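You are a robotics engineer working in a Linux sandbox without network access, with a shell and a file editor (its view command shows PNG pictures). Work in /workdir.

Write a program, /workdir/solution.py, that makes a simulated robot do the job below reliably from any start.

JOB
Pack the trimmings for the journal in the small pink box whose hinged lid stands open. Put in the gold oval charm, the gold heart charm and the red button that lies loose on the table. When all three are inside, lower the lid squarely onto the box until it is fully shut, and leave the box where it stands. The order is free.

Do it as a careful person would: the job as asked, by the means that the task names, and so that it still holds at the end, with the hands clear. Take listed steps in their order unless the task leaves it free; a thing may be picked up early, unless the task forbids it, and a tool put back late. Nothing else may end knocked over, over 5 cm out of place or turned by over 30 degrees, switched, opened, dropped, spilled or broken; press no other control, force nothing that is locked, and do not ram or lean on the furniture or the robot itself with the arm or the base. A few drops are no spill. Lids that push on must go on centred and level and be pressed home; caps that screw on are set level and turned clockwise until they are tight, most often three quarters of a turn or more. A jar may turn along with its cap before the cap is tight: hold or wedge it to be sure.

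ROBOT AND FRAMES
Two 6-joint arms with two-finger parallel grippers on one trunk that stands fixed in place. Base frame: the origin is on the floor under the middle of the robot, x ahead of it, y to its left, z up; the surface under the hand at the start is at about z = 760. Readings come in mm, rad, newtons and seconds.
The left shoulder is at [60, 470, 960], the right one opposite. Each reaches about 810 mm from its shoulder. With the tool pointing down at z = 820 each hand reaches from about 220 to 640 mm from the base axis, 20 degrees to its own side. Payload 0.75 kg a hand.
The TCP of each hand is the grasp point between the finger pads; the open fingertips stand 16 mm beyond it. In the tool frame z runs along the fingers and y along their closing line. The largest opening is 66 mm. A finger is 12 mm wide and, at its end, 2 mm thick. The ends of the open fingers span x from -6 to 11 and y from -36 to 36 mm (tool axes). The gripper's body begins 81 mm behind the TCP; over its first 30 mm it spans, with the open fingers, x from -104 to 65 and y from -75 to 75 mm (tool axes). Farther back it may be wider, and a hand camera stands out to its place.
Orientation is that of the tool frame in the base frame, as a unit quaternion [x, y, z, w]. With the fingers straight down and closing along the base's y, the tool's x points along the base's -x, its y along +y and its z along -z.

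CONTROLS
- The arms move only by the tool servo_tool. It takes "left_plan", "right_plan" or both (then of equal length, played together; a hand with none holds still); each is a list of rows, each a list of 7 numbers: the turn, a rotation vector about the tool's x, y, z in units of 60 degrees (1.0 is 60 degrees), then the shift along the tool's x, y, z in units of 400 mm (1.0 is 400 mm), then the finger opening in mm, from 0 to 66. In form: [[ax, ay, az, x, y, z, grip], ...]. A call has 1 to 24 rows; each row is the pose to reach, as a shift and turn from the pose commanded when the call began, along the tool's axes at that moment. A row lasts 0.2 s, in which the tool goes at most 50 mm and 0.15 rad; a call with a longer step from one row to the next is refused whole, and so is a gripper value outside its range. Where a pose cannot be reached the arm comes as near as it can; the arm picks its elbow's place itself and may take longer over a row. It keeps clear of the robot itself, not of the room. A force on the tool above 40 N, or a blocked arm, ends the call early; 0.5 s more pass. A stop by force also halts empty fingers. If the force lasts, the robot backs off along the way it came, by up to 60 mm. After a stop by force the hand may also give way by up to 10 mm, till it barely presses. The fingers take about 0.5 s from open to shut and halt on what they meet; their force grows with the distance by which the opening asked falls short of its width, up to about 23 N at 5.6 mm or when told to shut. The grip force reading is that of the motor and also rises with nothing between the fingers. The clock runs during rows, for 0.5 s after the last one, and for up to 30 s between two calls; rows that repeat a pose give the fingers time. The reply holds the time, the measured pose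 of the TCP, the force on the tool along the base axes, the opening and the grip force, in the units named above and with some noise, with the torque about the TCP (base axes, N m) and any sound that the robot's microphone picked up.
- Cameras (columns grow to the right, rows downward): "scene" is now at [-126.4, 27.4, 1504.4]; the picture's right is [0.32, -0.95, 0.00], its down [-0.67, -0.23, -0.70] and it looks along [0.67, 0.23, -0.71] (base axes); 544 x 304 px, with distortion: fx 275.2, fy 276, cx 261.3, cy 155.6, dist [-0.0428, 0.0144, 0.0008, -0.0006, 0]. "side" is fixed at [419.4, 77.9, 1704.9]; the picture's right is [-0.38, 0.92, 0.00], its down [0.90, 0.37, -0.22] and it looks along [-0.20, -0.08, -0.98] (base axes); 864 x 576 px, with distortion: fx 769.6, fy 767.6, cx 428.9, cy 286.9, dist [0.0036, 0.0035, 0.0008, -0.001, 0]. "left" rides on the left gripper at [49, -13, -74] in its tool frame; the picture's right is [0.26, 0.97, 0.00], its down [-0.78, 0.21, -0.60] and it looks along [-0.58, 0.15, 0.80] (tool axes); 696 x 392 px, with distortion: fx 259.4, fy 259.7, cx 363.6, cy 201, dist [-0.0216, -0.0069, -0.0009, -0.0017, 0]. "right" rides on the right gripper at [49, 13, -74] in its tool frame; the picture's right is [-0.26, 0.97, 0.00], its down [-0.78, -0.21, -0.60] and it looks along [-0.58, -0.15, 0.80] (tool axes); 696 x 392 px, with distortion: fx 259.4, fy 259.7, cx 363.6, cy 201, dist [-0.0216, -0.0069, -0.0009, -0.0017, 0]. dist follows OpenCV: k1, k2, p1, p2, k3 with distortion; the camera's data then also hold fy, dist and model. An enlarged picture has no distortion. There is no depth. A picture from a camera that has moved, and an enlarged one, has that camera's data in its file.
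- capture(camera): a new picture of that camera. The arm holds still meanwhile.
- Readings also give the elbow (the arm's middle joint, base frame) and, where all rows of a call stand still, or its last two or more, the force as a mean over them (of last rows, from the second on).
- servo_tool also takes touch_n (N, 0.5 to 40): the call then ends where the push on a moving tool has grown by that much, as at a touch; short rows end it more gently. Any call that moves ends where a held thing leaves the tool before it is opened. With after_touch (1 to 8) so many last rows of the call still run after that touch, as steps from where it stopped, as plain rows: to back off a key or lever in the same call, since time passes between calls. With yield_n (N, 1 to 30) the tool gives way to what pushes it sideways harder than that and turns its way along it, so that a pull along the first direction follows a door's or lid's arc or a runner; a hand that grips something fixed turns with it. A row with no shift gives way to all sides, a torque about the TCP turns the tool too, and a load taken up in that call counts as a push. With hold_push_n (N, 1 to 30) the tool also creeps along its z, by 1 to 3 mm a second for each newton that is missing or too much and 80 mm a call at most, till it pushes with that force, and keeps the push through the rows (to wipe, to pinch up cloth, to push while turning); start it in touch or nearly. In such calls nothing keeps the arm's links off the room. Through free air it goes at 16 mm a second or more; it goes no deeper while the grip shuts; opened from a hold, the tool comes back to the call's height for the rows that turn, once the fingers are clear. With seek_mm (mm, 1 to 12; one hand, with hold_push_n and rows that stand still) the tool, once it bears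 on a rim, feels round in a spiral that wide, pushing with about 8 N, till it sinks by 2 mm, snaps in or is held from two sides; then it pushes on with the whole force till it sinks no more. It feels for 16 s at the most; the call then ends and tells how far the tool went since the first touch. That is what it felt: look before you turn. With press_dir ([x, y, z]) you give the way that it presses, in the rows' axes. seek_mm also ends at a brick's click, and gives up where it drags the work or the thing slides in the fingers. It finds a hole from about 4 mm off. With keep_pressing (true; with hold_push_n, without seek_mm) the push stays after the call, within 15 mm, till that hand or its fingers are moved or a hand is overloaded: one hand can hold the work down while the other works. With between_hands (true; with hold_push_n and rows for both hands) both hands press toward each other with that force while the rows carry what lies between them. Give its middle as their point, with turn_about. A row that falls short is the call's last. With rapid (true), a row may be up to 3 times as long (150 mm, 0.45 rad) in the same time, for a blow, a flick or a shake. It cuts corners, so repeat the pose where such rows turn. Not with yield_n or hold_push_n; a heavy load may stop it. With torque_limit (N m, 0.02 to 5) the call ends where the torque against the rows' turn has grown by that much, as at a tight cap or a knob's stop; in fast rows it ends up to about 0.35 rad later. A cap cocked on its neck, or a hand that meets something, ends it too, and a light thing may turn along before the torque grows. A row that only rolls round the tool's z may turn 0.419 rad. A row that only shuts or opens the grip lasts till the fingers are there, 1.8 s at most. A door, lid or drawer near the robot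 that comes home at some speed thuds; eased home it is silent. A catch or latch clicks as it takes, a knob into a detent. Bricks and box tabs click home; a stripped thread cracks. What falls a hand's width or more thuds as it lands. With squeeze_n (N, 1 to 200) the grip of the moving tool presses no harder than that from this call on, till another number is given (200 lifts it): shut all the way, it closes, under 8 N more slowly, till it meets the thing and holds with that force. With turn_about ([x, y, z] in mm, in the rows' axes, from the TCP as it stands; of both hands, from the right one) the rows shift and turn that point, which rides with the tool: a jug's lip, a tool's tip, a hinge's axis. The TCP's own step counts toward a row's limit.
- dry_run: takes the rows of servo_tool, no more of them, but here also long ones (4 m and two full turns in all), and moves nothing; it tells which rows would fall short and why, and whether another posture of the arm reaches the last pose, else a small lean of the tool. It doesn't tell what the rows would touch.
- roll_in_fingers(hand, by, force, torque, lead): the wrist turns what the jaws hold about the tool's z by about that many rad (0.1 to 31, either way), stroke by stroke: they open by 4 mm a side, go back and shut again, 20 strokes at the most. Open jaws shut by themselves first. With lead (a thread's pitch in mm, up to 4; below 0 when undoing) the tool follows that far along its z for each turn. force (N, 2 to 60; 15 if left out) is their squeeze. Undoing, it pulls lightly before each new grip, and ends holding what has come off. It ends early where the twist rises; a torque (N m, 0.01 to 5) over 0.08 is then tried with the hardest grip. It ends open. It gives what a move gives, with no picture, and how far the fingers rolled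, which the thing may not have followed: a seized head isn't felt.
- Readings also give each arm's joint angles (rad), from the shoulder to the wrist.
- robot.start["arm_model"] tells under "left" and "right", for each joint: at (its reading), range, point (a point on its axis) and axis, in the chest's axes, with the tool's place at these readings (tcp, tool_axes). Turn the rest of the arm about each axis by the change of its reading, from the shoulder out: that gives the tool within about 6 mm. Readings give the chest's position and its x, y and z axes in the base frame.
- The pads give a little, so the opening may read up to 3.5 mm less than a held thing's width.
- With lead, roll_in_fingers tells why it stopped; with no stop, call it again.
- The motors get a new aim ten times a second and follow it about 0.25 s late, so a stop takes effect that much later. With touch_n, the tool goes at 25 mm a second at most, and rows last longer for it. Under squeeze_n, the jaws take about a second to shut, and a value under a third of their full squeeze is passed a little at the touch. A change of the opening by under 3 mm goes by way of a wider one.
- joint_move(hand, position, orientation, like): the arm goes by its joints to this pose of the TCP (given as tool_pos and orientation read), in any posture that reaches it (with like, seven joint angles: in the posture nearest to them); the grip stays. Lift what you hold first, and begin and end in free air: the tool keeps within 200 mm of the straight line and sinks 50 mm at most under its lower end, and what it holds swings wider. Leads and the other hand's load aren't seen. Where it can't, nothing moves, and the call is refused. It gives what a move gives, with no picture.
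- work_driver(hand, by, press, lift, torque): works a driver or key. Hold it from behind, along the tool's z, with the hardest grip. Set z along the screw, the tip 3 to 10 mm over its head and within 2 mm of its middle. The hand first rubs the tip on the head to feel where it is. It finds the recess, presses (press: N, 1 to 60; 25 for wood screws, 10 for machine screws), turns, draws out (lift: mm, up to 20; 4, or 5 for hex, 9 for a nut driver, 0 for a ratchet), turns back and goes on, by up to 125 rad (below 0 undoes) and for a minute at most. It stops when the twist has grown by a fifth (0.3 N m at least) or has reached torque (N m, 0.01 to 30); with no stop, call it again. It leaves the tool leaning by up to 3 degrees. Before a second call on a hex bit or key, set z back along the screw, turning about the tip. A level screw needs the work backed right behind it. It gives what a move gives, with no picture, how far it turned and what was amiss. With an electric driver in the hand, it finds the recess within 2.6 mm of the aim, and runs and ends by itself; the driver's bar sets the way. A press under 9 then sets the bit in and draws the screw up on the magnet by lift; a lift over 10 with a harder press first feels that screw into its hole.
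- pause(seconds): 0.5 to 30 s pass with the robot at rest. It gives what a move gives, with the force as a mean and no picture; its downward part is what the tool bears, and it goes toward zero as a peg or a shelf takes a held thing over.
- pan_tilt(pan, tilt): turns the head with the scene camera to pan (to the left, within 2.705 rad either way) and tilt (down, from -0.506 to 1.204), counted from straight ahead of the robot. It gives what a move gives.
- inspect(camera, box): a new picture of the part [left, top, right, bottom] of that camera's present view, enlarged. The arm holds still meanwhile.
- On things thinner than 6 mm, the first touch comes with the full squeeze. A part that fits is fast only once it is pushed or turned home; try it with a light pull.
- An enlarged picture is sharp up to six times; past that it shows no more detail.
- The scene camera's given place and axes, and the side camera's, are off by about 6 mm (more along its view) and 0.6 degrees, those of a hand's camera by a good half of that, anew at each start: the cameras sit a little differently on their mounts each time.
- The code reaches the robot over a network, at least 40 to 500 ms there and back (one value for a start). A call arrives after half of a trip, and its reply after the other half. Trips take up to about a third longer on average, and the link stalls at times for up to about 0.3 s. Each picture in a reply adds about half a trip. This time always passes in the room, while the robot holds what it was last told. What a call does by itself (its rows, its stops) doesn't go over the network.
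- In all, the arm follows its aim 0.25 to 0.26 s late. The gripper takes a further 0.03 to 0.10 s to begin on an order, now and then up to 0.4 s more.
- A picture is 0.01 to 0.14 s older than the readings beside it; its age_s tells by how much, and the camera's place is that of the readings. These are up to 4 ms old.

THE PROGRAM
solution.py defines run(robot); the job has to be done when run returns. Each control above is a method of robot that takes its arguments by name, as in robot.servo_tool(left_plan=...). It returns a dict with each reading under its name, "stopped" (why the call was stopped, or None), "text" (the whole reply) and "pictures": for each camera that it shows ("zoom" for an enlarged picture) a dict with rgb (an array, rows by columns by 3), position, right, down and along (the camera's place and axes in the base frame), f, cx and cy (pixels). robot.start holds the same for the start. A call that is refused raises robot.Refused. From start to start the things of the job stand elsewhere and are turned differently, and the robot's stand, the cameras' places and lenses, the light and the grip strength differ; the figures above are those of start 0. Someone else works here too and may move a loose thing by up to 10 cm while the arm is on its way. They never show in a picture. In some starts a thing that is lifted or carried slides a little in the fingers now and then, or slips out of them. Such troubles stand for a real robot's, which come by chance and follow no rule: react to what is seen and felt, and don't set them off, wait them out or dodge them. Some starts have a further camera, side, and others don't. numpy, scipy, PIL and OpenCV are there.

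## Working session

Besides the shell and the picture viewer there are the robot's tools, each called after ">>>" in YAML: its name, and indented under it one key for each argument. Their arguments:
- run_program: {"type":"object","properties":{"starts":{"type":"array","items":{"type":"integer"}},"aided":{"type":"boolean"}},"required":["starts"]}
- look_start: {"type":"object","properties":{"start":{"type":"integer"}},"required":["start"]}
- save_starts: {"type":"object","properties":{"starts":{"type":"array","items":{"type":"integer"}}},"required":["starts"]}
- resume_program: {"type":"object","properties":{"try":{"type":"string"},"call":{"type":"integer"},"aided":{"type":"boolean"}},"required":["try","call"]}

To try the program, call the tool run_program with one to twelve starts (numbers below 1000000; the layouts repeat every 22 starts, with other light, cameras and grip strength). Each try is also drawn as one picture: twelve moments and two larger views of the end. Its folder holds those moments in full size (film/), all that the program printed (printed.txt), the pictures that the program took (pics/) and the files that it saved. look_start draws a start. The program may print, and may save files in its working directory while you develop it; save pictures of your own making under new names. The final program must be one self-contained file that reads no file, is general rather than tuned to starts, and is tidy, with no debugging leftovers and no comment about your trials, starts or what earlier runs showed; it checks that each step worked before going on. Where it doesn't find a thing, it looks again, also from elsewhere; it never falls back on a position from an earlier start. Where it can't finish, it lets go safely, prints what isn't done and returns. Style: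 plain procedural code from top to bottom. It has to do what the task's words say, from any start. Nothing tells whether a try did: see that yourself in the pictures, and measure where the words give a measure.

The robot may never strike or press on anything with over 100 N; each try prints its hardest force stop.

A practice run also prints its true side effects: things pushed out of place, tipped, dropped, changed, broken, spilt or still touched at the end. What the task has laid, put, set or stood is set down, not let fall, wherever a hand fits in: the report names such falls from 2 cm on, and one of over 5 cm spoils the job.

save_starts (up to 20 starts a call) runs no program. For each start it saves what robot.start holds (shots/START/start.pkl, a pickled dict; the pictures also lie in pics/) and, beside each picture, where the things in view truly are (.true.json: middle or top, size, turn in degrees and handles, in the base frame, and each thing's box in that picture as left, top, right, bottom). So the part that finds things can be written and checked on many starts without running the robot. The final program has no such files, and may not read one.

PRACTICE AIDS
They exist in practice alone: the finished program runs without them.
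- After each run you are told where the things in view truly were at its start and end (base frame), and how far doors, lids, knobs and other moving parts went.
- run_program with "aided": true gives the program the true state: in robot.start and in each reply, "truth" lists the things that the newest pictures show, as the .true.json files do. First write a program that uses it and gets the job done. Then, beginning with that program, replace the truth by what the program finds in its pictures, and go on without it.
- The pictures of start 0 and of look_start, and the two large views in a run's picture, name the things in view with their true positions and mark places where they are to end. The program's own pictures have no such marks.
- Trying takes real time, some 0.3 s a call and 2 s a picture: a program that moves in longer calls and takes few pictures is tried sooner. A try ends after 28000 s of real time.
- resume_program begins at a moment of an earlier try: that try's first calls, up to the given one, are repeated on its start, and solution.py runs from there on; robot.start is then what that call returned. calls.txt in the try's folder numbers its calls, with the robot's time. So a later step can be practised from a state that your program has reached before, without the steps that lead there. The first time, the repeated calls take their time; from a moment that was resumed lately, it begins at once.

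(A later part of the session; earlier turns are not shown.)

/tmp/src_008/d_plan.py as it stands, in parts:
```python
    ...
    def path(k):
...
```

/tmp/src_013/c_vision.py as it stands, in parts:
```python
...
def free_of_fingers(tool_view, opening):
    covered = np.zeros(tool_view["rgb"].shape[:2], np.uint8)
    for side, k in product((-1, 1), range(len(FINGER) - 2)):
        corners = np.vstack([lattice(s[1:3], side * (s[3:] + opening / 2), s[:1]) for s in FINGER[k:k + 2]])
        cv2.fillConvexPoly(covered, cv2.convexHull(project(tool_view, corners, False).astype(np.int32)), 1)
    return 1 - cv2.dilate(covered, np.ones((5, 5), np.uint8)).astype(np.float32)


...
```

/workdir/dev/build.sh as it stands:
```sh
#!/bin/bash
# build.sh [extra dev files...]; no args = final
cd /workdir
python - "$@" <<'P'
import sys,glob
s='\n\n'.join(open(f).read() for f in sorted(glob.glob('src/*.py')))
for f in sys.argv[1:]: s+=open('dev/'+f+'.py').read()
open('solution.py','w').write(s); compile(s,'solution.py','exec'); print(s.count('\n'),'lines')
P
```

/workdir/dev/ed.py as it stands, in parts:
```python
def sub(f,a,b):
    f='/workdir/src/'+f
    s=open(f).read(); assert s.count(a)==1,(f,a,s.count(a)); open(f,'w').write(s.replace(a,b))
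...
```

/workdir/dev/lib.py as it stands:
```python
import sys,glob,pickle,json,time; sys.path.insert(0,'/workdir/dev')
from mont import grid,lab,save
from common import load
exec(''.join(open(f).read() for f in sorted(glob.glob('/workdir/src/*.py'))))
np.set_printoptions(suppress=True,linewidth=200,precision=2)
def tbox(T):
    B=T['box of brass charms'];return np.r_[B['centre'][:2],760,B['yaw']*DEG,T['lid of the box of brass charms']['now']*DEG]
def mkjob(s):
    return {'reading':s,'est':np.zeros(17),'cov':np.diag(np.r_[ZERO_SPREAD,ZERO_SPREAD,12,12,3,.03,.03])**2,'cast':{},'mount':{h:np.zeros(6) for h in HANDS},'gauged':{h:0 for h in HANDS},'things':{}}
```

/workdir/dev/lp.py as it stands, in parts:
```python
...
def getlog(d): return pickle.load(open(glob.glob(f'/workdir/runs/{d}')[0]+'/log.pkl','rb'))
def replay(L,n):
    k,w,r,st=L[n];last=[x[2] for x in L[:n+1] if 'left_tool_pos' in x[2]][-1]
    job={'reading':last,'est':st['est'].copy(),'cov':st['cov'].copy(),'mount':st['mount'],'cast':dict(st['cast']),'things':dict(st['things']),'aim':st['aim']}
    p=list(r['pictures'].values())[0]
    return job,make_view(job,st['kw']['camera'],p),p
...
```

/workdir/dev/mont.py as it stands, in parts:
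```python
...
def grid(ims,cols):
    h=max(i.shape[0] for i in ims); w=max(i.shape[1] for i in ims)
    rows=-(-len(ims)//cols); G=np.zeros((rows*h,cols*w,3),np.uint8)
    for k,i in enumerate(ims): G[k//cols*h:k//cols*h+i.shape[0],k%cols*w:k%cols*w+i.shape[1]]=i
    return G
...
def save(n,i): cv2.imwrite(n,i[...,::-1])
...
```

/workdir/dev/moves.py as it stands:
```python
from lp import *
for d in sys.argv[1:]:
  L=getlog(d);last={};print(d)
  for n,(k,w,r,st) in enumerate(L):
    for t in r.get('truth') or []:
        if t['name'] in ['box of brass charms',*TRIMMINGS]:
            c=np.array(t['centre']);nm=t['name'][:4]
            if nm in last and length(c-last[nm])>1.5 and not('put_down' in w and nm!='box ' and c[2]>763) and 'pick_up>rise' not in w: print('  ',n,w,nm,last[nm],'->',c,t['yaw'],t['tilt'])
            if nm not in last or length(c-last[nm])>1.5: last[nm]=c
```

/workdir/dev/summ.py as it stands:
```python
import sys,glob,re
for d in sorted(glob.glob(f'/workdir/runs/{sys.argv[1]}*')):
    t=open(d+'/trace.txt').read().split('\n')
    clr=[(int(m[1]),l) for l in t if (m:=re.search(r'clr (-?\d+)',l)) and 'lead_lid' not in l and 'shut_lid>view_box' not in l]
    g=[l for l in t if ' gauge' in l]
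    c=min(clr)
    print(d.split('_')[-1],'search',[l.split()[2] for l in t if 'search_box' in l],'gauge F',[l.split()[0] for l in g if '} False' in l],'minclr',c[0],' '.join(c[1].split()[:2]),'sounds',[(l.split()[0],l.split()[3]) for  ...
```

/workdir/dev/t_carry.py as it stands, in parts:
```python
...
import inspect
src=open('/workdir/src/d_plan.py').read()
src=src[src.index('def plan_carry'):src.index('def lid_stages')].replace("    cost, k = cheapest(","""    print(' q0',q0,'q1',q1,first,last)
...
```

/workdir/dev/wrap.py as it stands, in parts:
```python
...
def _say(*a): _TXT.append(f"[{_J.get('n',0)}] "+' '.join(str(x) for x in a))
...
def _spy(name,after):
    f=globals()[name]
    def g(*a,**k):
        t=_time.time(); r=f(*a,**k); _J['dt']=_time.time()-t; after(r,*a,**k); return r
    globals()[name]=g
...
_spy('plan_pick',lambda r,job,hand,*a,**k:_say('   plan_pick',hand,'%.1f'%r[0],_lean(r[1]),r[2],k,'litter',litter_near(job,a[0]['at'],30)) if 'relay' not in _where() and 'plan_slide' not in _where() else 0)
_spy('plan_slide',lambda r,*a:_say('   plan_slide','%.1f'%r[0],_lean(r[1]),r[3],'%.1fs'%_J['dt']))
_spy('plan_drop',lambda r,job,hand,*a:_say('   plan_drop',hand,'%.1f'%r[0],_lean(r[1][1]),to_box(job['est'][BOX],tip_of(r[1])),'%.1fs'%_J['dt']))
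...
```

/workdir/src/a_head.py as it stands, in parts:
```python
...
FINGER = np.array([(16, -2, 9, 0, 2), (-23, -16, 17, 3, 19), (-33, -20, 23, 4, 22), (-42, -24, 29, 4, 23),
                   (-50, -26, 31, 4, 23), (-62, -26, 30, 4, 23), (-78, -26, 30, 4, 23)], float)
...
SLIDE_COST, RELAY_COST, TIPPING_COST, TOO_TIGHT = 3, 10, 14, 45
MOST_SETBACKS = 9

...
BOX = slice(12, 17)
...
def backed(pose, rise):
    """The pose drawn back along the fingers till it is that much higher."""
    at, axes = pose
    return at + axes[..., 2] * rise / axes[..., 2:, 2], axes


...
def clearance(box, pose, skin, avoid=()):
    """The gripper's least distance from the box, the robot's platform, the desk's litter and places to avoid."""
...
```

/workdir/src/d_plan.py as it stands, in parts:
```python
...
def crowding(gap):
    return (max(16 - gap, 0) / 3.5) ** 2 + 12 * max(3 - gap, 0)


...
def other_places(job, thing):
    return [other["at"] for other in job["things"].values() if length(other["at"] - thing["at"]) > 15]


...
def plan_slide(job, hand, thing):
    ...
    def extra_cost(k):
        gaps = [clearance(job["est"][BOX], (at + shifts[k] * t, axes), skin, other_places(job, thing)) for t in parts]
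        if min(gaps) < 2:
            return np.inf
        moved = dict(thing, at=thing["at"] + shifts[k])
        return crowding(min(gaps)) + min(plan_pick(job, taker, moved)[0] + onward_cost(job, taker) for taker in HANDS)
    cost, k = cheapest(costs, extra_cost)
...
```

```bash
cd /workdir && grep -v 'plan_pick' runs/013_start38/trace.txt | sed 's/dq \[[^]]*\]//' | cut -c1-170 | awk -F'[][]' '$2>=86 && $2<=104'; grep gauge runs/013_start38/trace.txt | awk -F'[][]' '$2>=104 && $2<=118'; echo;  grep -v 'gauge' runs/013_start43/trace.txt | sed 's/dq \[[^]]*\]//' | cut -c1-170 | awk -F'[][]' '($2>=64 && $2<=67) || ($2>=79 && $2<=86)'; cd dev; python lp.py 013_start38 3 0.7 90-97
```

```text
[86] pick_up>locate>bring_in>go_to_see>travel>rise>glide r 1 tip(box) [106.5 -13.  151. ] err [ 1.6 -0.8  1. ]  F [14.7, 13.3, -3.1] g 66.0 clr 73 lid 105.0
[89] pick_up>locate>bring_in>go_to_see>travel r 39 tip(box) [ 52.3 -33.6 163.1] err [-2.9 -3.1 -0.9]  F [7.6, 9.4, -2.4] g 66.0 clr 84 lid 105.0
[90]    gauge {'loose': True} True share 0.98 [404.6  63.2 756.9 283.1 104.8] [ 0.2  0.5  0.3 -2.1 -1.1 -0.8]
[90]    gauge {'loose': False} True share 1.0 [405.7  61.3 757.1 282.1 104.8] [ 0.3  0.4  0.2 -2.6 -0.8  0.2]
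[90]    gauge {'loose': False} True share 0.99 [405.6  61.3 757.4 282.  104.8] [ 0.3  0.6 -0.1 -2.5 -0.5  0.2]
[90]    gauge {'loose': False} True share 1.0 [405.1  61.2 757.9 282.  104.8] [ 0.3  0.5 -0.  -2.5 -0.5  0.3]
[90]    seen right oval [416.5  40.6] [27.2 17. ] m0.4;
[90]    seen right oval [416.4  38.7] [27.2 18.1] m0.1;
[90]    seen right oval [416.2  38.4] [27.2 16.4] m2.0; butt [324.9 -92.7] [24.  22.2] m2.5;
[90]    seen right hear [ 405.9 -218.3] [26.1 20.3] m0.2; butt [325.2 -93.7] [21.5 20. ] m0.3; oval [417.5  37.9] [27.4 17.2] m0.3;
[91] pick_up>locate>go_to_see>travel r 12 tip(box) [273.5 -56.1 164.6] err [-0.5  1.3 -0.4]  F [12.8, 10.0, -0.7] g 66.0 clr 208 lid 105.0
[92]    gauge {} None share None [405.1  61.2 757.9 282.  104.8] [ 0.3  0.5 -0.  -2.5 -0.5  0.3]
[92]    seen right hear [ 403.2 -216.1] [25.3 20.3] m0.0;
[93] pick_up>travel r 10 tip(box) [274.3 -62.4 151.4] err [ 0.4 -1.1  1.4]  F [13.4, 8.8, 0.3] g 42.1 clr 196 lid 105.0
[94] pick_up>travel>glide r 6 tip(box) [272.5 -61.4  71.3] err [1.  0.9 1.3]  F [2.5, 0.7, 6.5] g 42.1 clr 129 lid 105.0
[95]    gauge {} None share None [405.1  61.2 757.9 282.  104.8] [ 0.3  0.5 -0.  -2.5 -0.5  0.3]
[95]    seen right hear [ 401.4 -215.9] [25.3 20.1] m0.3; butt [320.4 -92.3] [22.9 21.6] m0.6;
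[96] pick_up>glide r 6 tip(box) [273.1 -65.1  27.6] err [-0.4 -0.4 -0.4]  F [2.9, 1.9, 4.4] g 42.1 clr 86 lid 105.0
[97]    gauge {} False share 0.03 [405.1  61.2 757.9 282.  104.8] [ 0.3  0.5 -0.  -2.5 -0.5  0.3]
[97]    gauge {'loose': True} None share None [405.1  61.2 757.9 282.  104.8] [ 0.3  0.5 -0.  -2.5 -0.5  0.3]
[97] PRINT Setback: the box is not as it was seen before
[98] get_clear>rise>glide r 9 tip(box) [272.1 -62.5 152.2] err [1.7 1.2 2.2]  F [0.1, 0.2, -8.1] g 42.1 clr 195 lid 105.0
[99] find_box>overviews>park>rise>glide r 2 tip(box) [272.6 -63.4 169.2] err [-0.8 -0.8 -0.8]  F [-0.7, 0.0, -8.3] g 42.1 clr 207 lid 105.0
[100] find_box>overviews>park r 11 tip(box) [ 502.  -189.3  265. ] err [-0.1  0.8 -1.8]  F [12.1, 0.7, 3.3] g 42.1 clr 219 lid 105.0
[103]    search_box 0.96 [401.7  74.1 760.8 282.  103.9] 0.7s
[103]    seen scene butt [319.3 -80. ] [21.4 20.6] m0.2; oval [412.6  51.4] [27.9 16.9] m0.4;
[103]    plan_drop left 3.6 31 [-25.8  13.2  14.4] 1.2s
[103]    plan_drop right 3.7 33 [-27.1   7.4  14.7] 0.6s
[104] pick_up>locate>bring_in>go_to_see>travel r 18 tip(box) [ 23.9 -41.8 160.4] err [0.  1.4 3.4]  F [-9.5, -18.2, -2.0] g 66.0 clr 100 lid 105.0
[113]    gauge {'loose': True} True share 0.99 [405.9  62.1 758.  282.1 104.8] [ 0.3  0.5 -0.1 -2.5 -0.6  0.4]
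[113]    gauge {'loose': False} True share 1.0 [406.   61.4 758.1 281.8 104.9] [ 0.4  0.4 -0.  -2.6 -0.5  0.6]
[113]    gauge {'loose': False} True share 0.88 [404.8  61.6 758.7 281.9 105.2] [ 0.4  0.4 -0.1 -2.6 -0.3  0.7]
[113]    gauge {'loose': False} True share 0.97 [405.4  61.6 759.2 281.9 104.8] [ 0.3  0.5 -0.3 -2.6 -0.2  0.4]
[116]    gauge {} True share 1.0 [405.3  61.4 759.2 281.8 105. ] [ 0.4  0.5 -0.3 -2.6 -0.2  0.6]

[64]    seen left hear [ 401.4 -123.7] [25.4 20.1] m0.1;
[65] pick_up>glide l 7 tip(box) [-177.9  112.1   31.2] err [-1.7  1.8  0.8]  F [-13.2, 24.5, 3.6] g 43.0 clr 22 lid 105.0
[66]    seen left hear [ 401.7 -123.2] [25.5 20. ] m0.1;
[67] pick_up>slide_out l (4,) tip(box) [-178.   111.    30.8] F [-10.6, 23.4, 3.4] g 3.7 0.0
[79] pick_up>slide_out>touch_down l (array([0. , 0. , 1.9]),) tip(box) [-196.4   96.8    7. ] F [-9.4, 17.5, 5.4] g 3.7 0.1
[80] pick_up>slide_out>touch_down l (array([0. , 0. , 1.5]),) tip(box) [-196.3   96.7    7. ] F [-6.0, 10.7, 4.3] g 3.7 0.1
[81] pick_up>slide_out l 4 tip(box) [-183.5  105.7    7.4] err [4.  1.  3.5]  F [13.6, -27.2, -6.7] g 3.7 clr 19 lid 105.0
[82] pick_up>slide_out l 4 tip(box) [-172.7  119.6    7.2] err [ 3.6 -0.9  3.3]  F [12.4, -23.4, -4.1] g 3.7 clr 20 lid 105.0
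[83] pick_up>slide_out l 3 tip(box) [-163.   130.2    7.1] err [ 2.8 -1.   3.2]  F [9.8, -20.0, -4.0] g 3.7 clr 10 lid 105.0
[84] pick_up>slide_out>rise>glide l 3 tip(box) [-140.8  148.8   26.2] err [ -7.2   3.5 -13.8]  F [6.5, -16.0, -8.5] g 3.7 clr -1 lid 105.0
[85] pick_up>slide_out>rise>glide l 2 tip(box) [-144.1  141.9   39.1] err [ 0.3  2.  -0.9]  F [-0.9, 0.0, -9.0] g 3.7 clr 9 lid 105.0
[85]    plan_pick left 3.9 24 42.0 {'sliding': True} litter 0
[85]    plan_pick left 9.1 20 42.0 {} litter 0
[85]    plan_pick right 3.0 0 43.0 {'sliding': True} litter 0
[85]    plan_pick right 0.2 0 42.0 {} litter 0
[86] pick_up>locate>go_to_see>travel>rise>glide l 9 tip(box) [-87.7 184.5 150.2] err [-0.5 -0.4  0.2]  F [5.9, -15.1, -3.1] g 3.7 clr 91 lid 105.0
```

View /workdir/dev/m.png

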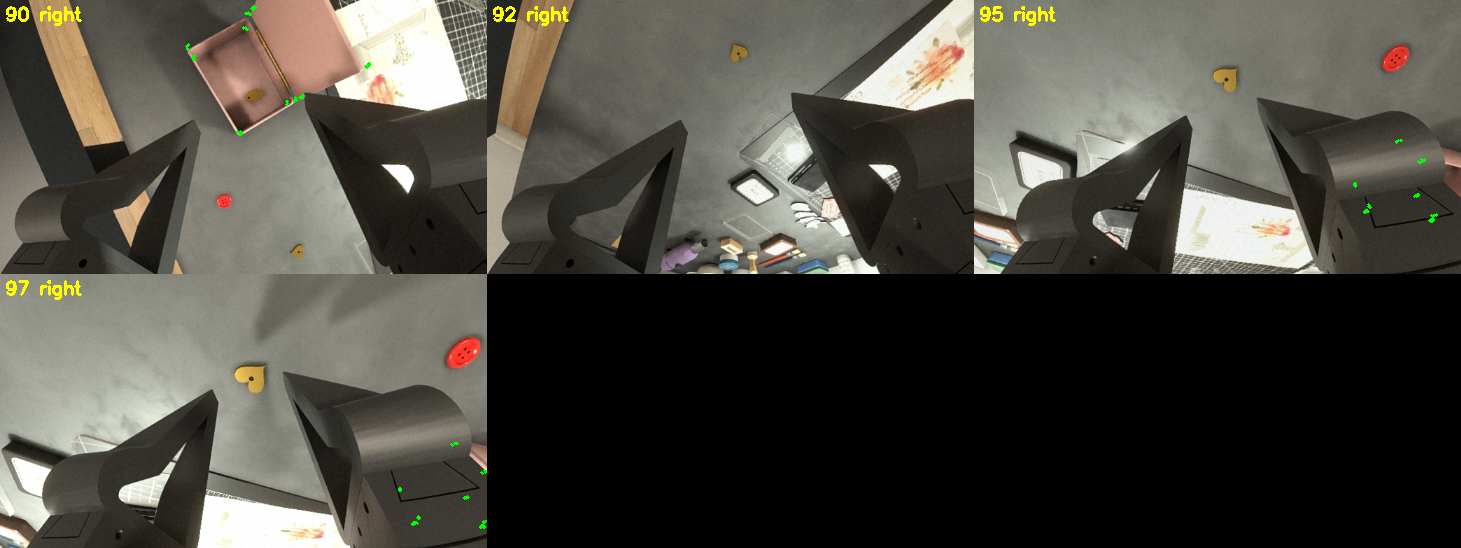

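```bash
cd /workdir && cat > /tmp/e.py <<'E'
import sys;sys.path.insert(0,'/workdir/dev')
from ed import *
sub('c_vision.py','range(len(FINGER) - 2)','range(len(FINGER) - 1)')
sub('d_plan.py','''        gaps = [clearance(job["est"][BOX], (at + shifts[k] * t, axes), skin, other_places(job, thing)) for t in parts]
        if min(gaps) < 2:
            return np.inf
        moved = dict(thing, at=thing["at"] + shifts[k])
        return crowding(min(gaps)) + min(''','''        poses = [(at + shifts[k] * t, axes) for t in parts] + [backed((at + shifts[k], axes), 120 * t) for t in parts]
        gap = min(clearance(job["est"][BOX], pose, skin, other_places(job, thing)) for pose in poses)
        if gap < 2:
            return np.inf
        moved = dict(thing, at=thing["at"] + shifts[k])
        return crowding(gap) + min(''')
E
python /tmp/e.py; cat > /tmp/t.py <<'E'
import sys;sys.path.insert(0,'/workdir/dev')
from lp import *
ims=[]
for r,ns in (('013_start38',(90,97)),('013_start24',(17,24,40,68))):
  L=getlog(r)
  for n in ns:
    job,v,p=replay(L,n);im=np.uint8(255*(p['rgb']/255.)**0.6)
    cv2.drawContours(im,cv2.findContours(np.uint8(1-v['free']),cv2.RETR_LIST,cv2.CHAIN_APPROX_NONE)[0],-1,(0,255,0),1);ims.append(cv2.resize(im,None,fx=.7,fy=.7))
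save('/workdir/dev/m.png',grid(ims,3))
E
python /tmp/t.py
```

```text
(no output)
```

View /workdir/dev/m.png

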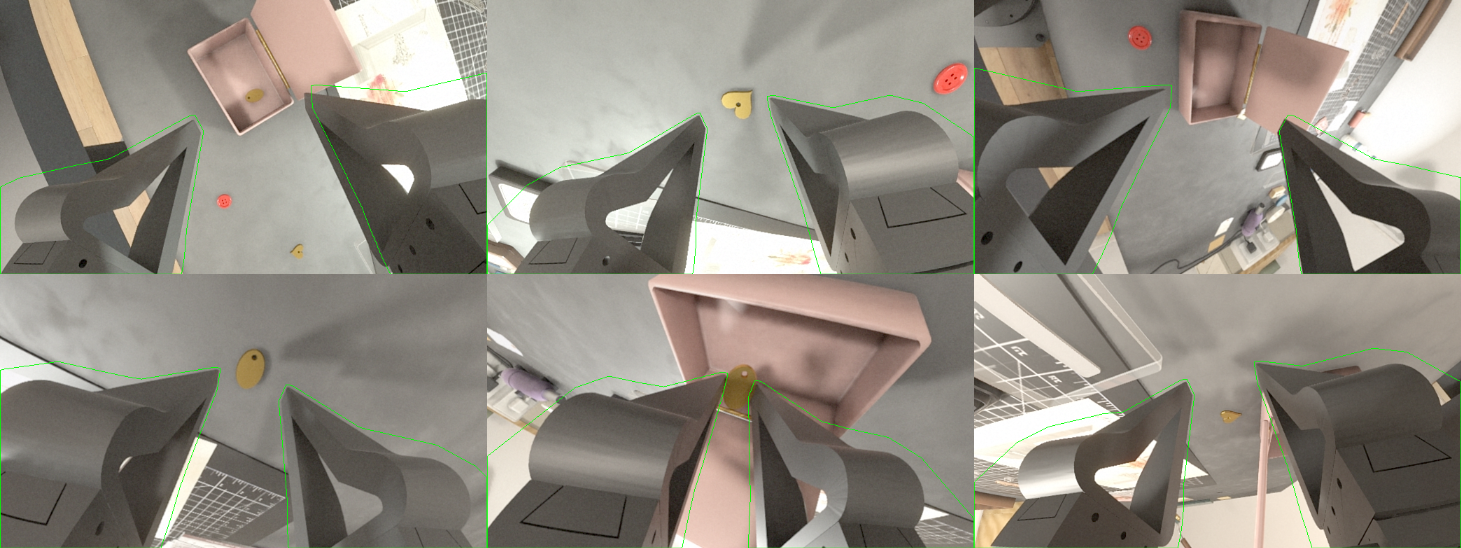

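```bash
cd /workdir && sed -i 's/^MOST_SETBACKS = 9/MOST_SETBACKS = 12/' src/a_head.py && python - <<'E'
s=open('/workdir/dev/wrap.py').read()
s=s.replace("_spy('plan_slide',","_spy('tipping_cost',lambda r,*a:_say('   tipping_cost','%.1f'%r,'%.1fs'%_J['dt']))\n_spy('plan_slide',")
open('/workdir/dev/wrap.py','w').write(s)
E
dev/build.sh wrap; cd dev; seq 0 21 | OMP_NUM_THREADS=1 OPENBLAS_NUM_THREADS=1 xargs -P 2 -n 11 python t_plan.py | sort -n | sed 's/  */ /g; s/\[ /[/g; s/(0s)//g'
```

```text
1502 lines
0 l0/0 d8/31[-29 -7] c20 | r0/0 d3/27[25 2] c15 | r0/0 d1/17[-5 12] c10 | lid 0.9
1 l7/25S[-25 110]>[-102 145](2s) l0/0 d4/23[23 7] c29(1s) | r0/0 d3/34[-27 6] c18 | r0/0 d5/15[-2 -4] c14 | lid 0.0
2 l0/0 d3/28[24 8] c19 | r6/25S[86 75]>[136 72](2s) r1/5 d4/24[-24 7] c35 | l0/0 d4/7[0 -11] c6 | lid 0.4
3 l0/0 d10/10[-10 5] c22 | r1/5 d3/28[26 6] c20 | r0/0 d12/15[-5 3] c7 | lid 1.6
4 l0/0 d9/4[10 -8] c18 | r0/0 d0/0[-117 -1] c14 l3/5 d5/22[-28 -9] c16 | r0/0 d0/0[-117 -1] c13 l1/5 d12/5[6 -6] c12 | lid 2.3
5 l0/0 d3/33[-27 8] c17 | r0/0 d3/32[27 7] c13 | r0/0 d3/14[1 -3] c19 | lid 1.7
6 l0/0 d0/5[-31 159] c22 r1/0 d5/35[27 4] c34(1s) | r0/0 d15/35[27 4] c15 | r0/0 d11/23[-2 1] c17 | lid 3.1
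7 l4/10 d3/35[27 6] c15 | r0/0 d3/29[-24 10] c20 | r0/0 d3/14[0 -1] c15 | lid 0.0
8 l0/0 d3/31[-27 9] c8 | r0/0 d13/26[-31 -17] c21 | r3/10 d7/22[3 6] c8 | lid 0.6
9 l1/0 d1/12[26 144] c12 r12/16S[26 144]>[-23 147] r1/5 d3/31[25 9] c35(1s) | r0/0 d11/17[28 -18] c14 | r0/0 d3/20[-2 13] c11 | lid 1.0
10 l0/0 d3/31[-27 7] c15 | l9/28S[-53 109]>[-21 147](3s) l1/5 d14/34[-28 13] c31 | l7/15 d5/17[2 4] c41(1s) | lid 2.3
11 l0/0 d5/34[-28 2] c23 | r1/0 d3/24[24 6] c10 | r0/0 d4/15[-4 13] c15 | lid 0.0
12 l8/36S[-3 94]>[-23 176](5s) l0/0 d3/30[27 8] c29(1s) | r0/0 d7/19[-13 5] c16 | r0/0 d12/17[-4 3] c15 | lid 1.6
13 l1/0 d4/21[-24 3] c30 | r0/0 d12/6[12 -11] c28(1s) | r0/0 d0/10[102 -50] c26 l0/0 d4/17[4 13] c14 | lid 0.6
14 l8/36S[10 91]>[32 173](5s) l0/0 d5/18[26 -3] c27(1s) | r0/0 d4/27[-22 12] c14 | r1/0 d4/15[4 13] c26 | lid 0.8
15 l7/29S[-62 98]>[-131 49](3s) l0/0 d5/20[20 10] c14 | r0/0 d3/34[-27 8] c15 | r0/0 d7/20[-3 -5] c22 | lid 0.0
16 l7/20S[-80 102]>[-129 113](1s) l0/0 d4/26[24 9] c18 | r0/0 d4/24[-24 6] c21 | r0/0 d9/24[-1 14] c13 | lid 0.2
17 r1/0 d3/29[27 2] c27 | r0/0 d6/15[-14 4] c34(1s) | r6/22S[68 109]>[64 159](2s) r0/0 d12/13[-7 5] c27 | lid 0.0
18 l0/0 d3/27[23 5] c16 | r0/0 d3/26[-23 10] c26 | r0/0 d5/14[-1 -3] c13 | lid 0.6
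19 l6/22S[-76 112]>[-126 119](2s) l0/0 d3/34[27 6] c19 | r0/0 d3/29[-24 10] c17 | r0/0 d3/14[0 -1] c8 | lid 1.6
20 l0/0 d8/5[13 -7] c18 | r0/0 d7/27[27 16] c15 | r0/0 d1/17[-12 10] c13 | lid 0.7
21 l11/29S[53 89]>[135 69](3s) l1/5 d3/31[-26 10] c18 | l16/34S[-192 104]>[-133 165] l6/10 d8/8[10 0] c38(1s) | l4/10 d12/11[4 0] c40(1s) | lid 0.9
```

>>> run_program:
  starts: [24,30,3,11]
  aided: true

```text
start 24: the program ran to its end; ended at 377 s after 226 calls; force stops 0; side effects: none; picture: runs/016_start24/film.png
truly, at the start (base frame, mm): oval charm middle [451.0, 205.0, 761.0], turned 107.0 degrees; box of brass charms middle [375.0, -36.0, 778.0], turned -87.0 degrees; heart charm middle [455.0, -118.0, 761.0], turned -70.0 degrees; button middle [291.0, -9.0, 762.0], turned -30.0 degrees; lid of the box of brass charms middle [435.0, -33.0, 842.0], turned to 105.0 degrees (shut 0.0, open 105.0); pink ledger card middle [616.0, 33.0, 763.0], turned -82.0 degrees; scrap paper sheet middle [656.0, 72.0, 763.0], its own corners [[522.0, 219.0, 763.0], [565.0, -104.0, 763.0], [789.0, -74.0, 763.0], [746.0, 249.0, 763.0]], 100% lying open; square acrylic block middle [552.0, -172.0, 770.0], turned -77.0 degrees; long lettering stamp middle [552.0, -172.0, 764.0], turned 103.0 degrees
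truly, at the end (base frame, mm): oval charm middle [394.0, -58.0, 765.0], turned 81.0 degrees; box of brass charms middle [379.0, -33.0, 778.0], turned -87.0 degrees; heart charm middle [382.0, -9.0, 765.0], turned 9.0 degrees; button middle [377.0, -37.0, 766.0], turned -29.0 degrees; lid of the box of brass charms middle [375.0, -33.0, 799.0], turned to -0.0 degrees (shut 0.0, open 105.0); white tag middle [540.0, -610.0, 760.0], turned -96.0 degrees; heat tool switch middle [660.0, -621.0, 820.0], slid to 0.0 (shut 0.0, open 12.0); ink pad lid middle [614.0, -278.0, 766.0], turned -4.0 degrees; heat tool middle [660.0, -608.0, 788.0], turned -90.0 degrees; heat tool cord middle [462.0, -796.0, 765.0]; kraft backing card middle [535.0, -750.0, 760.0], turned -86.0 degrees
truly, parts that move: lid of the box of brass charms turns from 0 (shut) to 105 (open) degrees: 105 at the start, -0 to 105 on the way, -0 at the end; heat tool switch slides from 0 (shut) to 12 (open) mm: 0 at the start, 0 to 0 on the way, 0 at the end
[98] Setback: the fingers missed the heart charm
[226] The trimmings are in the box and its lid is shut.

start 30: the program ran to its end; ended at 557 s after 358 calls; force stops 0; side effects: none; picture: runs/016_start30/film.png
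truly, at the start (base frame, mm): oval charm middle [340.0, 182.0, 761.0], turned 103.0 degrees; box of brass charms middle [398.0, 84.0, 778.0], turned -115.0 degrees; heart charm middle [354.0, -161.0, 761.0], turned 41.0 degrees; button middle [380.0, -25.0, 762.0], turned 65.0 degrees; lid of the box of brass charms middle [452.0, 59.0, 842.0], turned to 105.0 degrees (shut 0.0, open 105.0); square acrylic block middle [552.0, -172.0, 770.0], turned -77.0 degrees; pink ledger card middle [616.0, 33.0, 763.0], turned -82.0 degrees; long lettering stamp middle [552.0, -172.0, 764.0], turned 103.0 degrees; scrap paper sheet middle [656.0, 72.0, 763.0], its own corners [[522.0, 219.0, 763.0], [565.0, -104.0, 763.0], [789.0, -74.0, 763.0], [746.0, 249.0, 763.0]], 100% lying open; ink pad lid middle [614.0, -278.0, 766.0], turned -4.0 degrees; black ink pad middle [659.0, -159.0, 771.0], turned -74.0 degrees; 11 Janvier 1896 date stamp middle [744.0, 284.0, 769.0], turned -80.0 degrees; craft mat middle [749.0, 66.0, 761.0], turned -90.0 degrees; No 7 number stamp middle [741.0, 328.0, 769.0], turned -80.0 degrees
truly, at the end (base frame, mm): oval charm middle [370.0, 104.0, 765.0], turned 84.0 degrees; box of brass charms middle [351.0, 81.0, 778.0], turned -110.0 degrees; heart charm middle [347.0, 113.0, 767.0], turned 166.0 degrees; button middle [359.0, 73.0, 766.0], turned -75.0 degrees; lid of the box of brass charms middle [348.0, 82.0, 799.0], turned to -0.0 degrees (shut 0.0, open 105.0); white tag middle [540.0, -610.0, 760.0], turned -96.0 degrees; heat tool switch middle [660.0, -621.0, 820.0], slid to 0.0 (shut 0.0, open 12.0); ink pad lid middle [614.0, -278.0, 766.0], turned -4.0 degrees; heat tool middle [660.0, -608.0, 788.0], turned -90.0 degrees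; kraft backing card middle [535.0, -750.0, 760.0], turned -86.0 degrees; heat tool cord middle [462.0, -796.0, 765.0]
truly, parts that move: lid of the box of brass charms turns from 0 (shut) to 105 (open) degrees: 105 at the start, -0 to 105 on the way, -0 at the end; heat tool switch slides from 0 (shut) to 12 (open) mm: 0 at the start, 0 to 0 on the way, 0 at the end
[19] Setback: the box is not as it was seen before
[358] The trimmings are in the box and its lid is shut.

start 3: the program ran to its end; ended at 383 s after 239 calls; force stops 0; side effects: none; picture: runs/016_start3/film.png
truly, at the start (base frame, mm): oval charm middle [493.0, 152.0, 761.0], turned 49.0 degrees; box of brass charms middle [378.0, 55.0, 778.0], turned 23.0 degrees; heart charm middle [485.0, -69.0, 761.0], turned -137.0 degrees; button middle [405.0, -33.0, 762.0], turned -83.0 degrees; lid of the box of brass charms middle [354.0, 110.0, 842.0], turned to 105.0 degrees (shut 0.0, open 105.0); square acrylic block middle [602.0, -172.0, 770.0], turned -77.0 degrees
truly, at the end (base frame, mm): oval charm middle [359.0, 42.0, 765.0], turned 25.0 degrees; box of brass charms middle [378.0, 57.0, 778.0], turned 24.0 degrees; heart charm middle [372.0, 65.0, 765.0], turned -76.0 degrees; button middle [395.0, 73.0, 766.0], turned 86.0 degrees; lid of the box of brass charms middle [379.0, 53.0, 799.0], turned to -0.0 degrees (shut 0.0, open 105.0); white tag middle [590.0, -610.0, 760.0], turned -96.0 degrees
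truly, parts that move: lid of the box of brass charms turns from 0 (shut) to 105 (open) degrees: 105 at the start, -0 to 105 on the way, -0 at the end
[85] Setback: the heart charm is not where it was seen
[111] Setback: the heart charm slipped out of the fingers
[137] Setback: the fingers came down beside the heart charm
[239] The trimmings are in the box and its lid is shut.

start 11: the program ran to its end; ended at 332 s after 192 calls; force stops 0; side effects: none; picture: runs/016_start11/film.png
truly, at the start (base frame, mm): oval charm middle [505.0, 191.0, 761.0], turned -93.0 degrees; box of brass charms middle [345.0, -72.0, 778.0], turned 77.0 degrees; heart charm middle [468.0, -128.0, 761.0], turned -155.0 degrees; button middle [457.0, -170.0, 762.0], turned -127.0 degrees; lid of the box of brass charms middle [287.0, -59.0, 842.0], turned to 105.0 degrees (shut 0.0, open 105.0); pink ledger card middle [615.0, -67.0, 763.0], turned -82.0 degrees; scrap paper sheet middle [655.0, -28.0, 763.0], its own corners [[522.0, 119.0, 763.0], [565.0, -204.0, 763.0], [789.0, -174.0, 763.0], [746.0, 149.0, 763.0]], 100% lying open; square acrylic block middle [552.0, -272.0, 770.0], turned -77.0 degrees; long lettering stamp middle [552.0, -272.0, 764.0], turned 103.0 degrees
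truly, at the end (base frame, mm): oval charm middle [333.0, -96.0, 765.0], turned -88.0 degrees; box of brass charms middle [342.0, -71.0, 778.0], turned 76.0 degrees; heart charm middle [344.0, -44.0, 765.0], turned -176.0 degrees; button middle [328.0, -73.0, 766.0], turned 107.0 degrees; lid of the box of brass charms middle [346.0, -72.0, 799.0], turned to -0.0 degrees (shut 0.0, open 105.0); square acrylic block middle [552.0, -272.0, 770.0], turned -77.0 degrees; ink pad lid middle [614.0, -378.0, 766.0], turned -4.0 degrees; long lettering stamp middle [552.0, -272.0, 764.0], turned 103.0 degrees; manila tag middle [535.0, 705.0, 760.0], turned -82.0 degrees; white tag middle [540.0, -710.0, 760.0], turned -96.0 degrees
truly, parts that move: lid of the box of brass charms turns from 0 (shut) to 105 (open) degrees: 105 at the start, -0 to 105 on the way, -0 at the end
[90] Setback: the heart charm is not where it was seen
[192] The trimmings are in the box and its lid is shut.
```

```bash
cd /workdir && python dev/summ.py 016; cat > dev/tr.sh <<'E'
#!/bin/bash
# tr.sh RUN FROM TO [exclude]
grep -v "${4:-gauge}" /workdir/runs/$1/trace.txt | sed 's/dq \[[^]]*\]//; s/pick_up>//; s/(array(\[-\?0. *, *-\?0. *,//; s/tip(box)//; s/  */ /g' | cut -c1-150 | awk -F'[][]' -v a=$2 -v b=$3 '$2>=a && $2<=b'
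E
chmod +x dev/tr.sh; grep -c tip_lid runs/016*/trace.txt; python dev/moves.py 016_start24 016_start3 2>&1 | cut -c1-200 | head -30; dev/tr.sh 016_start24 84 98; dev/tr.sh 016_start3 98 112;  dev/tr.sh 016_start3 116 137
```

```text
start11 search ['0.98'] gauge F [] minclr 9 [149] put_down sounds [] lid ['-1.'] scan 0 highcarry 0
start24 search ['0.97'] gauge F [] minclr 11 [70] pick_up>slide_out>glide sounds [('[212]', 'thud')] lid ['-0.6'] scan 0 highcarry 0
start3 search ['0.96'] gauge F [] minclr 9 [159] put_down sounds [] lid ['-0.4'] scan 2 highcarry 0
start30 search ['0.86', '0.97'] gauge F ['[19]', '[19]', '[65]', '[65]'] minclr 6 [124] put_down>glide sounds [] lid ['0.1'] scan 39 highcarry 0
runs/016_start11/trace.txt:0
runs/016_start24/trace.txt:0
runs/016_start3/trace.txt:0
runs/016_start30/trace.txt:0
016_start24
   34 pick_up>pinch_up>set_grip oval [451. 205. 761.] -> [450. 206. 762.] 106.0 0
   35 pick_up>pinch_up>rise>glide oval [450. 206. 762.] -> [450. 206. 778.] 106.0 0
   45 put_down>rise>glide box  [375. -36. 778.] -> [375. -34. 778.] -87.0 0
   78 pick_up>slide_out hear [ 455. -118.  761.] -> [ 461. -127.  761.] -70.0 0
   79 pick_up>slide_out hear [ 461. -127.  761.] -> [ 473. -147.  761.] -69.0 0
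   80 pick_up>slide_out hear [ 473. -147.  761.] -> [ 475. -151.  761.] -70.0 0
   81 pick_up>slide_out>rise>glide hear [ 475. -151.  761.] -> [ 475. -156.  761.] -70.0 0
   98 pick_up>pinch_up>set_grip hear [ 475. -156.  761.] -> [ 467. -157.  761.] -76.0 0
   119 pick_up>slide_out hear [ 467. -157.  761.] -> [ 453. -164.  761.] -75.0 0
   120 pick_up>slide_out hear [ 453. -164.  761.] -> [ 438. -174.  761.] -75.0 0
   121 pick_up>slide_out hear [ 438. -174.  761.] -> [ 422. -182.  761.] -75.0 0
   122 pick_up>slide_out hear [ 422. -182.  761.] -> [ 403. -190.  761.] -75.0 0
   123 pick_up>slide_out hear [ 403. -190.  761.] -> [ 399. -192.  761.] -75.0 0
   124 pick_up>slide_out>rise>glide hear [ 399. -192.  761.] -> [ 394. -196.  761.] -75.0 0
   143 pick_up>pinch_up>set_grip hear [ 394. -196.  761.] -> [ 392. -196.  762.] -80.0 1
   144 pick_up>pinch_up>rise>glide hear [ 392. -196.  762.] -> [ 392. -196.  781.] -80.0 1
   180 pick_up>pinch_up>rise>glide butt [291.  -9. 762.] -> [291.  -8. 779.] -30.0 1
   211 shut_lid>lead_lid_down oval [390. -59. 765.] -> [393. -59. 765.] 81.0 0
   211 shut_lid>lead_lid_down box  [375. -34. 778.] -> [378. -34. 778.] -87.0 0
   211 shut_lid>lead_lid_down hear [378. -10. 765.] -> [381.  -9. 765.] 10.0 0
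   211 shut_lid>lead_lid_down butt [374. -39. 766.] -> [376. -38. 766.] -29.0 0
016_start3
   49 pick_up>pinch_up>rise>glide oval [493. 152. 761.] -> [493. 153. 778.] 49.0 0
   110 pick_up>pinch_up>set_grip hear [485. -69. 761.] -> [484. -68. 762.] -131.0 0
   111 pick_up>pinch_up>rise>glide hear [484. -68. 762.] -> [479. -68. 761.] -127.0 0
   155 pick_up>pinch_up>set_grip butt [405. -33. 762.] -> [403. -34. 762.] -83.0 0
   156 pick_up>pinch_up>rise>glide butt [403. -34. 762.] -> [403. -35. 782.] -84.0 1
   191 pick_up>pinch_up>set_grip hear [479. -68. 761.] -> [478. -66. 762.] -129.0 0
   192 pick_up>pinch_up>rise>glide hear [478. -66. 762.] -> [476. -68. 779.] -129.0 0
[84] seen right hear [ 477.9 -153. ] [25.4 20.3] m0.0;
[84] plan_pick right 4.7 5 41.0 {} litter 4
[85] travel r 6 [140.3 97.8 148.4] err [-0.1 0.5 -1.6] F [20.6, 14.6, 0.7] g 41.0 clr 83 lid 105.0
[86] travel>glide r 6 [132.9 94.2 72.3] err [-1.9 1. 2.2] F [-0.3, -0.4, 5.6] g 41.0 clr 43 lid 105.0
[87] seen right hear [ 477.1 -152.3] [25.3 20. ] m0.2;
[88] glide r 6 [129.5 93.4 26.9] err [-0.8 0.2 -1.2] F [3.5, 1.6, 4.8] g 41.0 clr 17 lid 105.0
[89] seen right hear [ 477. -152.] [25.3 19.9] m0.5;
[90] pinch_up>glide r 3 [129.2 92.8 10.8] err [-0.7 -1.4 2.7] F [-10.6, -8.2, 8.8] g 40.6 clr 18 lid 105.0
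[91] seen right hear [ 476.9 -152. ] [25.4 19.9] m0.5;
[92] pinch_up>glide r 1 [125.8 96.9 10.2] err [3.6 2. 7.1] F [-4.8, -5.2, 14.1] g 40.3 clr 16 lid 105.0
[93] pinch_up>touch_down r -1.5]),) [125.6 97.3 10.1] F [-7.5, -5.8, 16.0] g 40.1 0.1
[94] pinch_up>touch_down r 5.]),) [125.5 97.3 10.1] F [1.4, 0.0, 11.8] g 40.3 0.1
[95] pinch_up>touch_down r 3.6]),) [125.6 97. 10.2] F [7.2, 3.9, 7.9] g 40.8 0.0
[96] pinch_up>touch_down r 2.3]),) [125.7 96.8 10.2] F [8.8, 5.9, 5.0] g 41.1 0.8
[97] seen right hear [ 477.1 -151.9] [25.4 19.9] m0.6;
[98] pinch_up r (0,) [126. 96.3 10.4] F [1.3, -0.3, 3.8] g 0.0 17.9
[98] PRINT Setback: the fingers missed the heart charm
[98] pinch_up>touch_down r -1.5]),) [ 45.9 -155.8 2.7] F [-13.0, -13.4, 4.1] g 40.9 0.1
[99] pinch_up>touch_down r -1.5]),) [ 45.7 -155.9 1. ] F [-20.2, -19.5, 3.7] g 40.9 0.0
[100] pinch_up>touch_down r -1.5]),) [ 46.4 -155.7 0.4] F [-14.5, -13.1, 4.9] g 40.9 0.0
[101] pinch_up>touch_down r -1.5]),) [ 46.6 -155.6 -1.5] F [-20.4, -19.1, 3.5] g 40.9 0.0
[102] pinch_up>touch_down r -1.5]),) [ 47.6 -155.4 -1.5] F [-6.6, -5.7, 3.8] g 40.9 0.1
[103] pinch_up>touch_down r -1.5]),) [ 47.7 -155.3 -2. ] F [-23.7, -21.9, 5.3] g 41.1 0.4
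[104] pinch_up>touch_down r -1.5]),) [ 47.8 -155.3 -2. ] F [-14.0, -12.1, 7.1] g 41.1 1.3
[105] pinch_up>touch_down r -1.5]),) [ 48.1 -155.1 -2. ] F [-24.2, -23.7, 9.5] g 41.6 1.5
[106] pinch_up>touch_down r 2.8]),) [ 48.2 -155.1 -2. ] F [-5.5, -4.4, 7.2] g 41.6 1.2
[107] pinch_up>touch_down r 2.1]),) [ 48.2 -155.2 -2. ] F [-5.0, -4.8, 5.5] g 41.4 0.3
[108] pinch_up>touch_down r 1.5]),) [ 48.2 -155.2 -2. ] F [-3.2, -2.7, 4.9] g 41.1 0.5
[109] seen right hear [483.5 -72.4] [24.6 19.8] m0.6;
[110] pinch_up r (0,) [ 48.5 -156.2 -2. ] F [17.6, 16.3, 7.8] g 21.6 28.0
[111] pinch_up>rise>glide r 2 [ 45.7 -157.5 15. ] err [-1.9 -2.2 -3. ] F [2.5, 2.1, -8.3] g 0.0 clr 73 lid 105.0
[111] PRINT Setback: the heart charm slipped out of the fingers
[112] get_clear r (19,) [ 45.6 -156.5 15.8] F [1.9, 2.7, -8.3] g 18.9 0.1
[117] travel r 31 [ 46.7 -152.5 153.6] err [ 1.7 -0.8 3.6] F [-23.0, -23.0, -6.0] g 40.9 clr 147 lid 105.0
[118] travel>glide r 6 [ 46.9 -150. 73.4] err [0.9 1.6 3.4] F [4.9, 4.9, 5.8] g 40.9 clr 94 lid 105.0
[119] seen right hear [477.3 -70.8] [25. 19.9] m0.1; butt [402.9 -35.1] [22.9 21.7] m1.5;
[120] glide r 6 [ 46.4 -150.5 27.6] err [-1. 0.6 -0.4] F [-1.2, -2.0, 5.1] g 40.9 clr 73 lid 105.0
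[121] seen right hear [477.4 -70.3] [25. 19.9] m0.1;
[122] pinch_up>glide r 3 [ 46.4 -150.4 7.9] err [-1.1 0.5 -0.1] F [-0.1, 0.6, 5.4] g 40.9 clr 64 lid 105.0
[123] seen right hear [477.4 -70.4] [25. 20.1] m0.1;
[124] pinch_up>glide r 1 [ 52.2 -147.7 8.3] err [3.2 5.1 5.3] F [-8.6, -7.2, 3.9] g 40.9 clr 62 lid 105.0
[125] pinch_up>touch_down r -1.5]),) [ 52.1 -148.3 6.8] F [-17.2, -15.2, 4.1] g 40.9 0.1
[126] pinch_up>touch_down r -1.5]),) [ 53.1 -148.1 6.6] F [-10.0, -8.1, 4.4] g 40.9 0.1
[127] pinch_up>touch_down r -1.5]),) [ 53.5 -148. 4.7] F [-3.8, -3.2, 4.0] g 40.9 0.0
[128] pinch_up>touch_down r -1.5]),) [ 53.9 -147.9 4.4] F [-4.7, -3.2, 4.6] g 40.9 0.1
[129] pinch_up>touch_down r -1.5]),) [ 54.5 -147.6 4.2] F [4.1, 3.6, 5.0] g 40.9 0.0
[130] pinch_up>touch_down r -1.5]),) [ 54.4 -147.6 2.1] F [-2.1, -2.0, 4.7] g 40.9 0.0
[131] pinch_up>touch_down r -1.5]),) [ 54.6 -147.5 1.2] F [4.4, 5.9, 4.4] g 40.9 0.0
[132] pinch_up>touch_down r -1.5]),) [ 54.1 -148. -0.9] F [-2.9, -1.9, 4.4] g 40.9 0.1
[133] pinch_up>touch_down r -1.5]),) [ 54.4 -147.8 -1.6] F [7.7, 8.9, 8.3] g 40.9 0.1
[134] pinch_up>touch_down r -1.5]),) [ 54.3 -147.9 -1.6] F [0.3, -0.1, 9.6] g 41.1 0.3
[135] pinch_up>touch_down r 2.9]),) [ 54.3 -147.9 -1.6] F [-2.5, -2.4, 6.5] g 41.1 0.1
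[136] pinch_up>touch_down r 1.8]),) [ 54.3 -147.9 -1.6] F [-2.7, -2.4, 3.6] g 41.1 0.0
[137] seen right hear [477.9 -70.1] [25.7 20. ] m0.1;
[137] PRINT Setback: the fingers came down beside the heart charm
```

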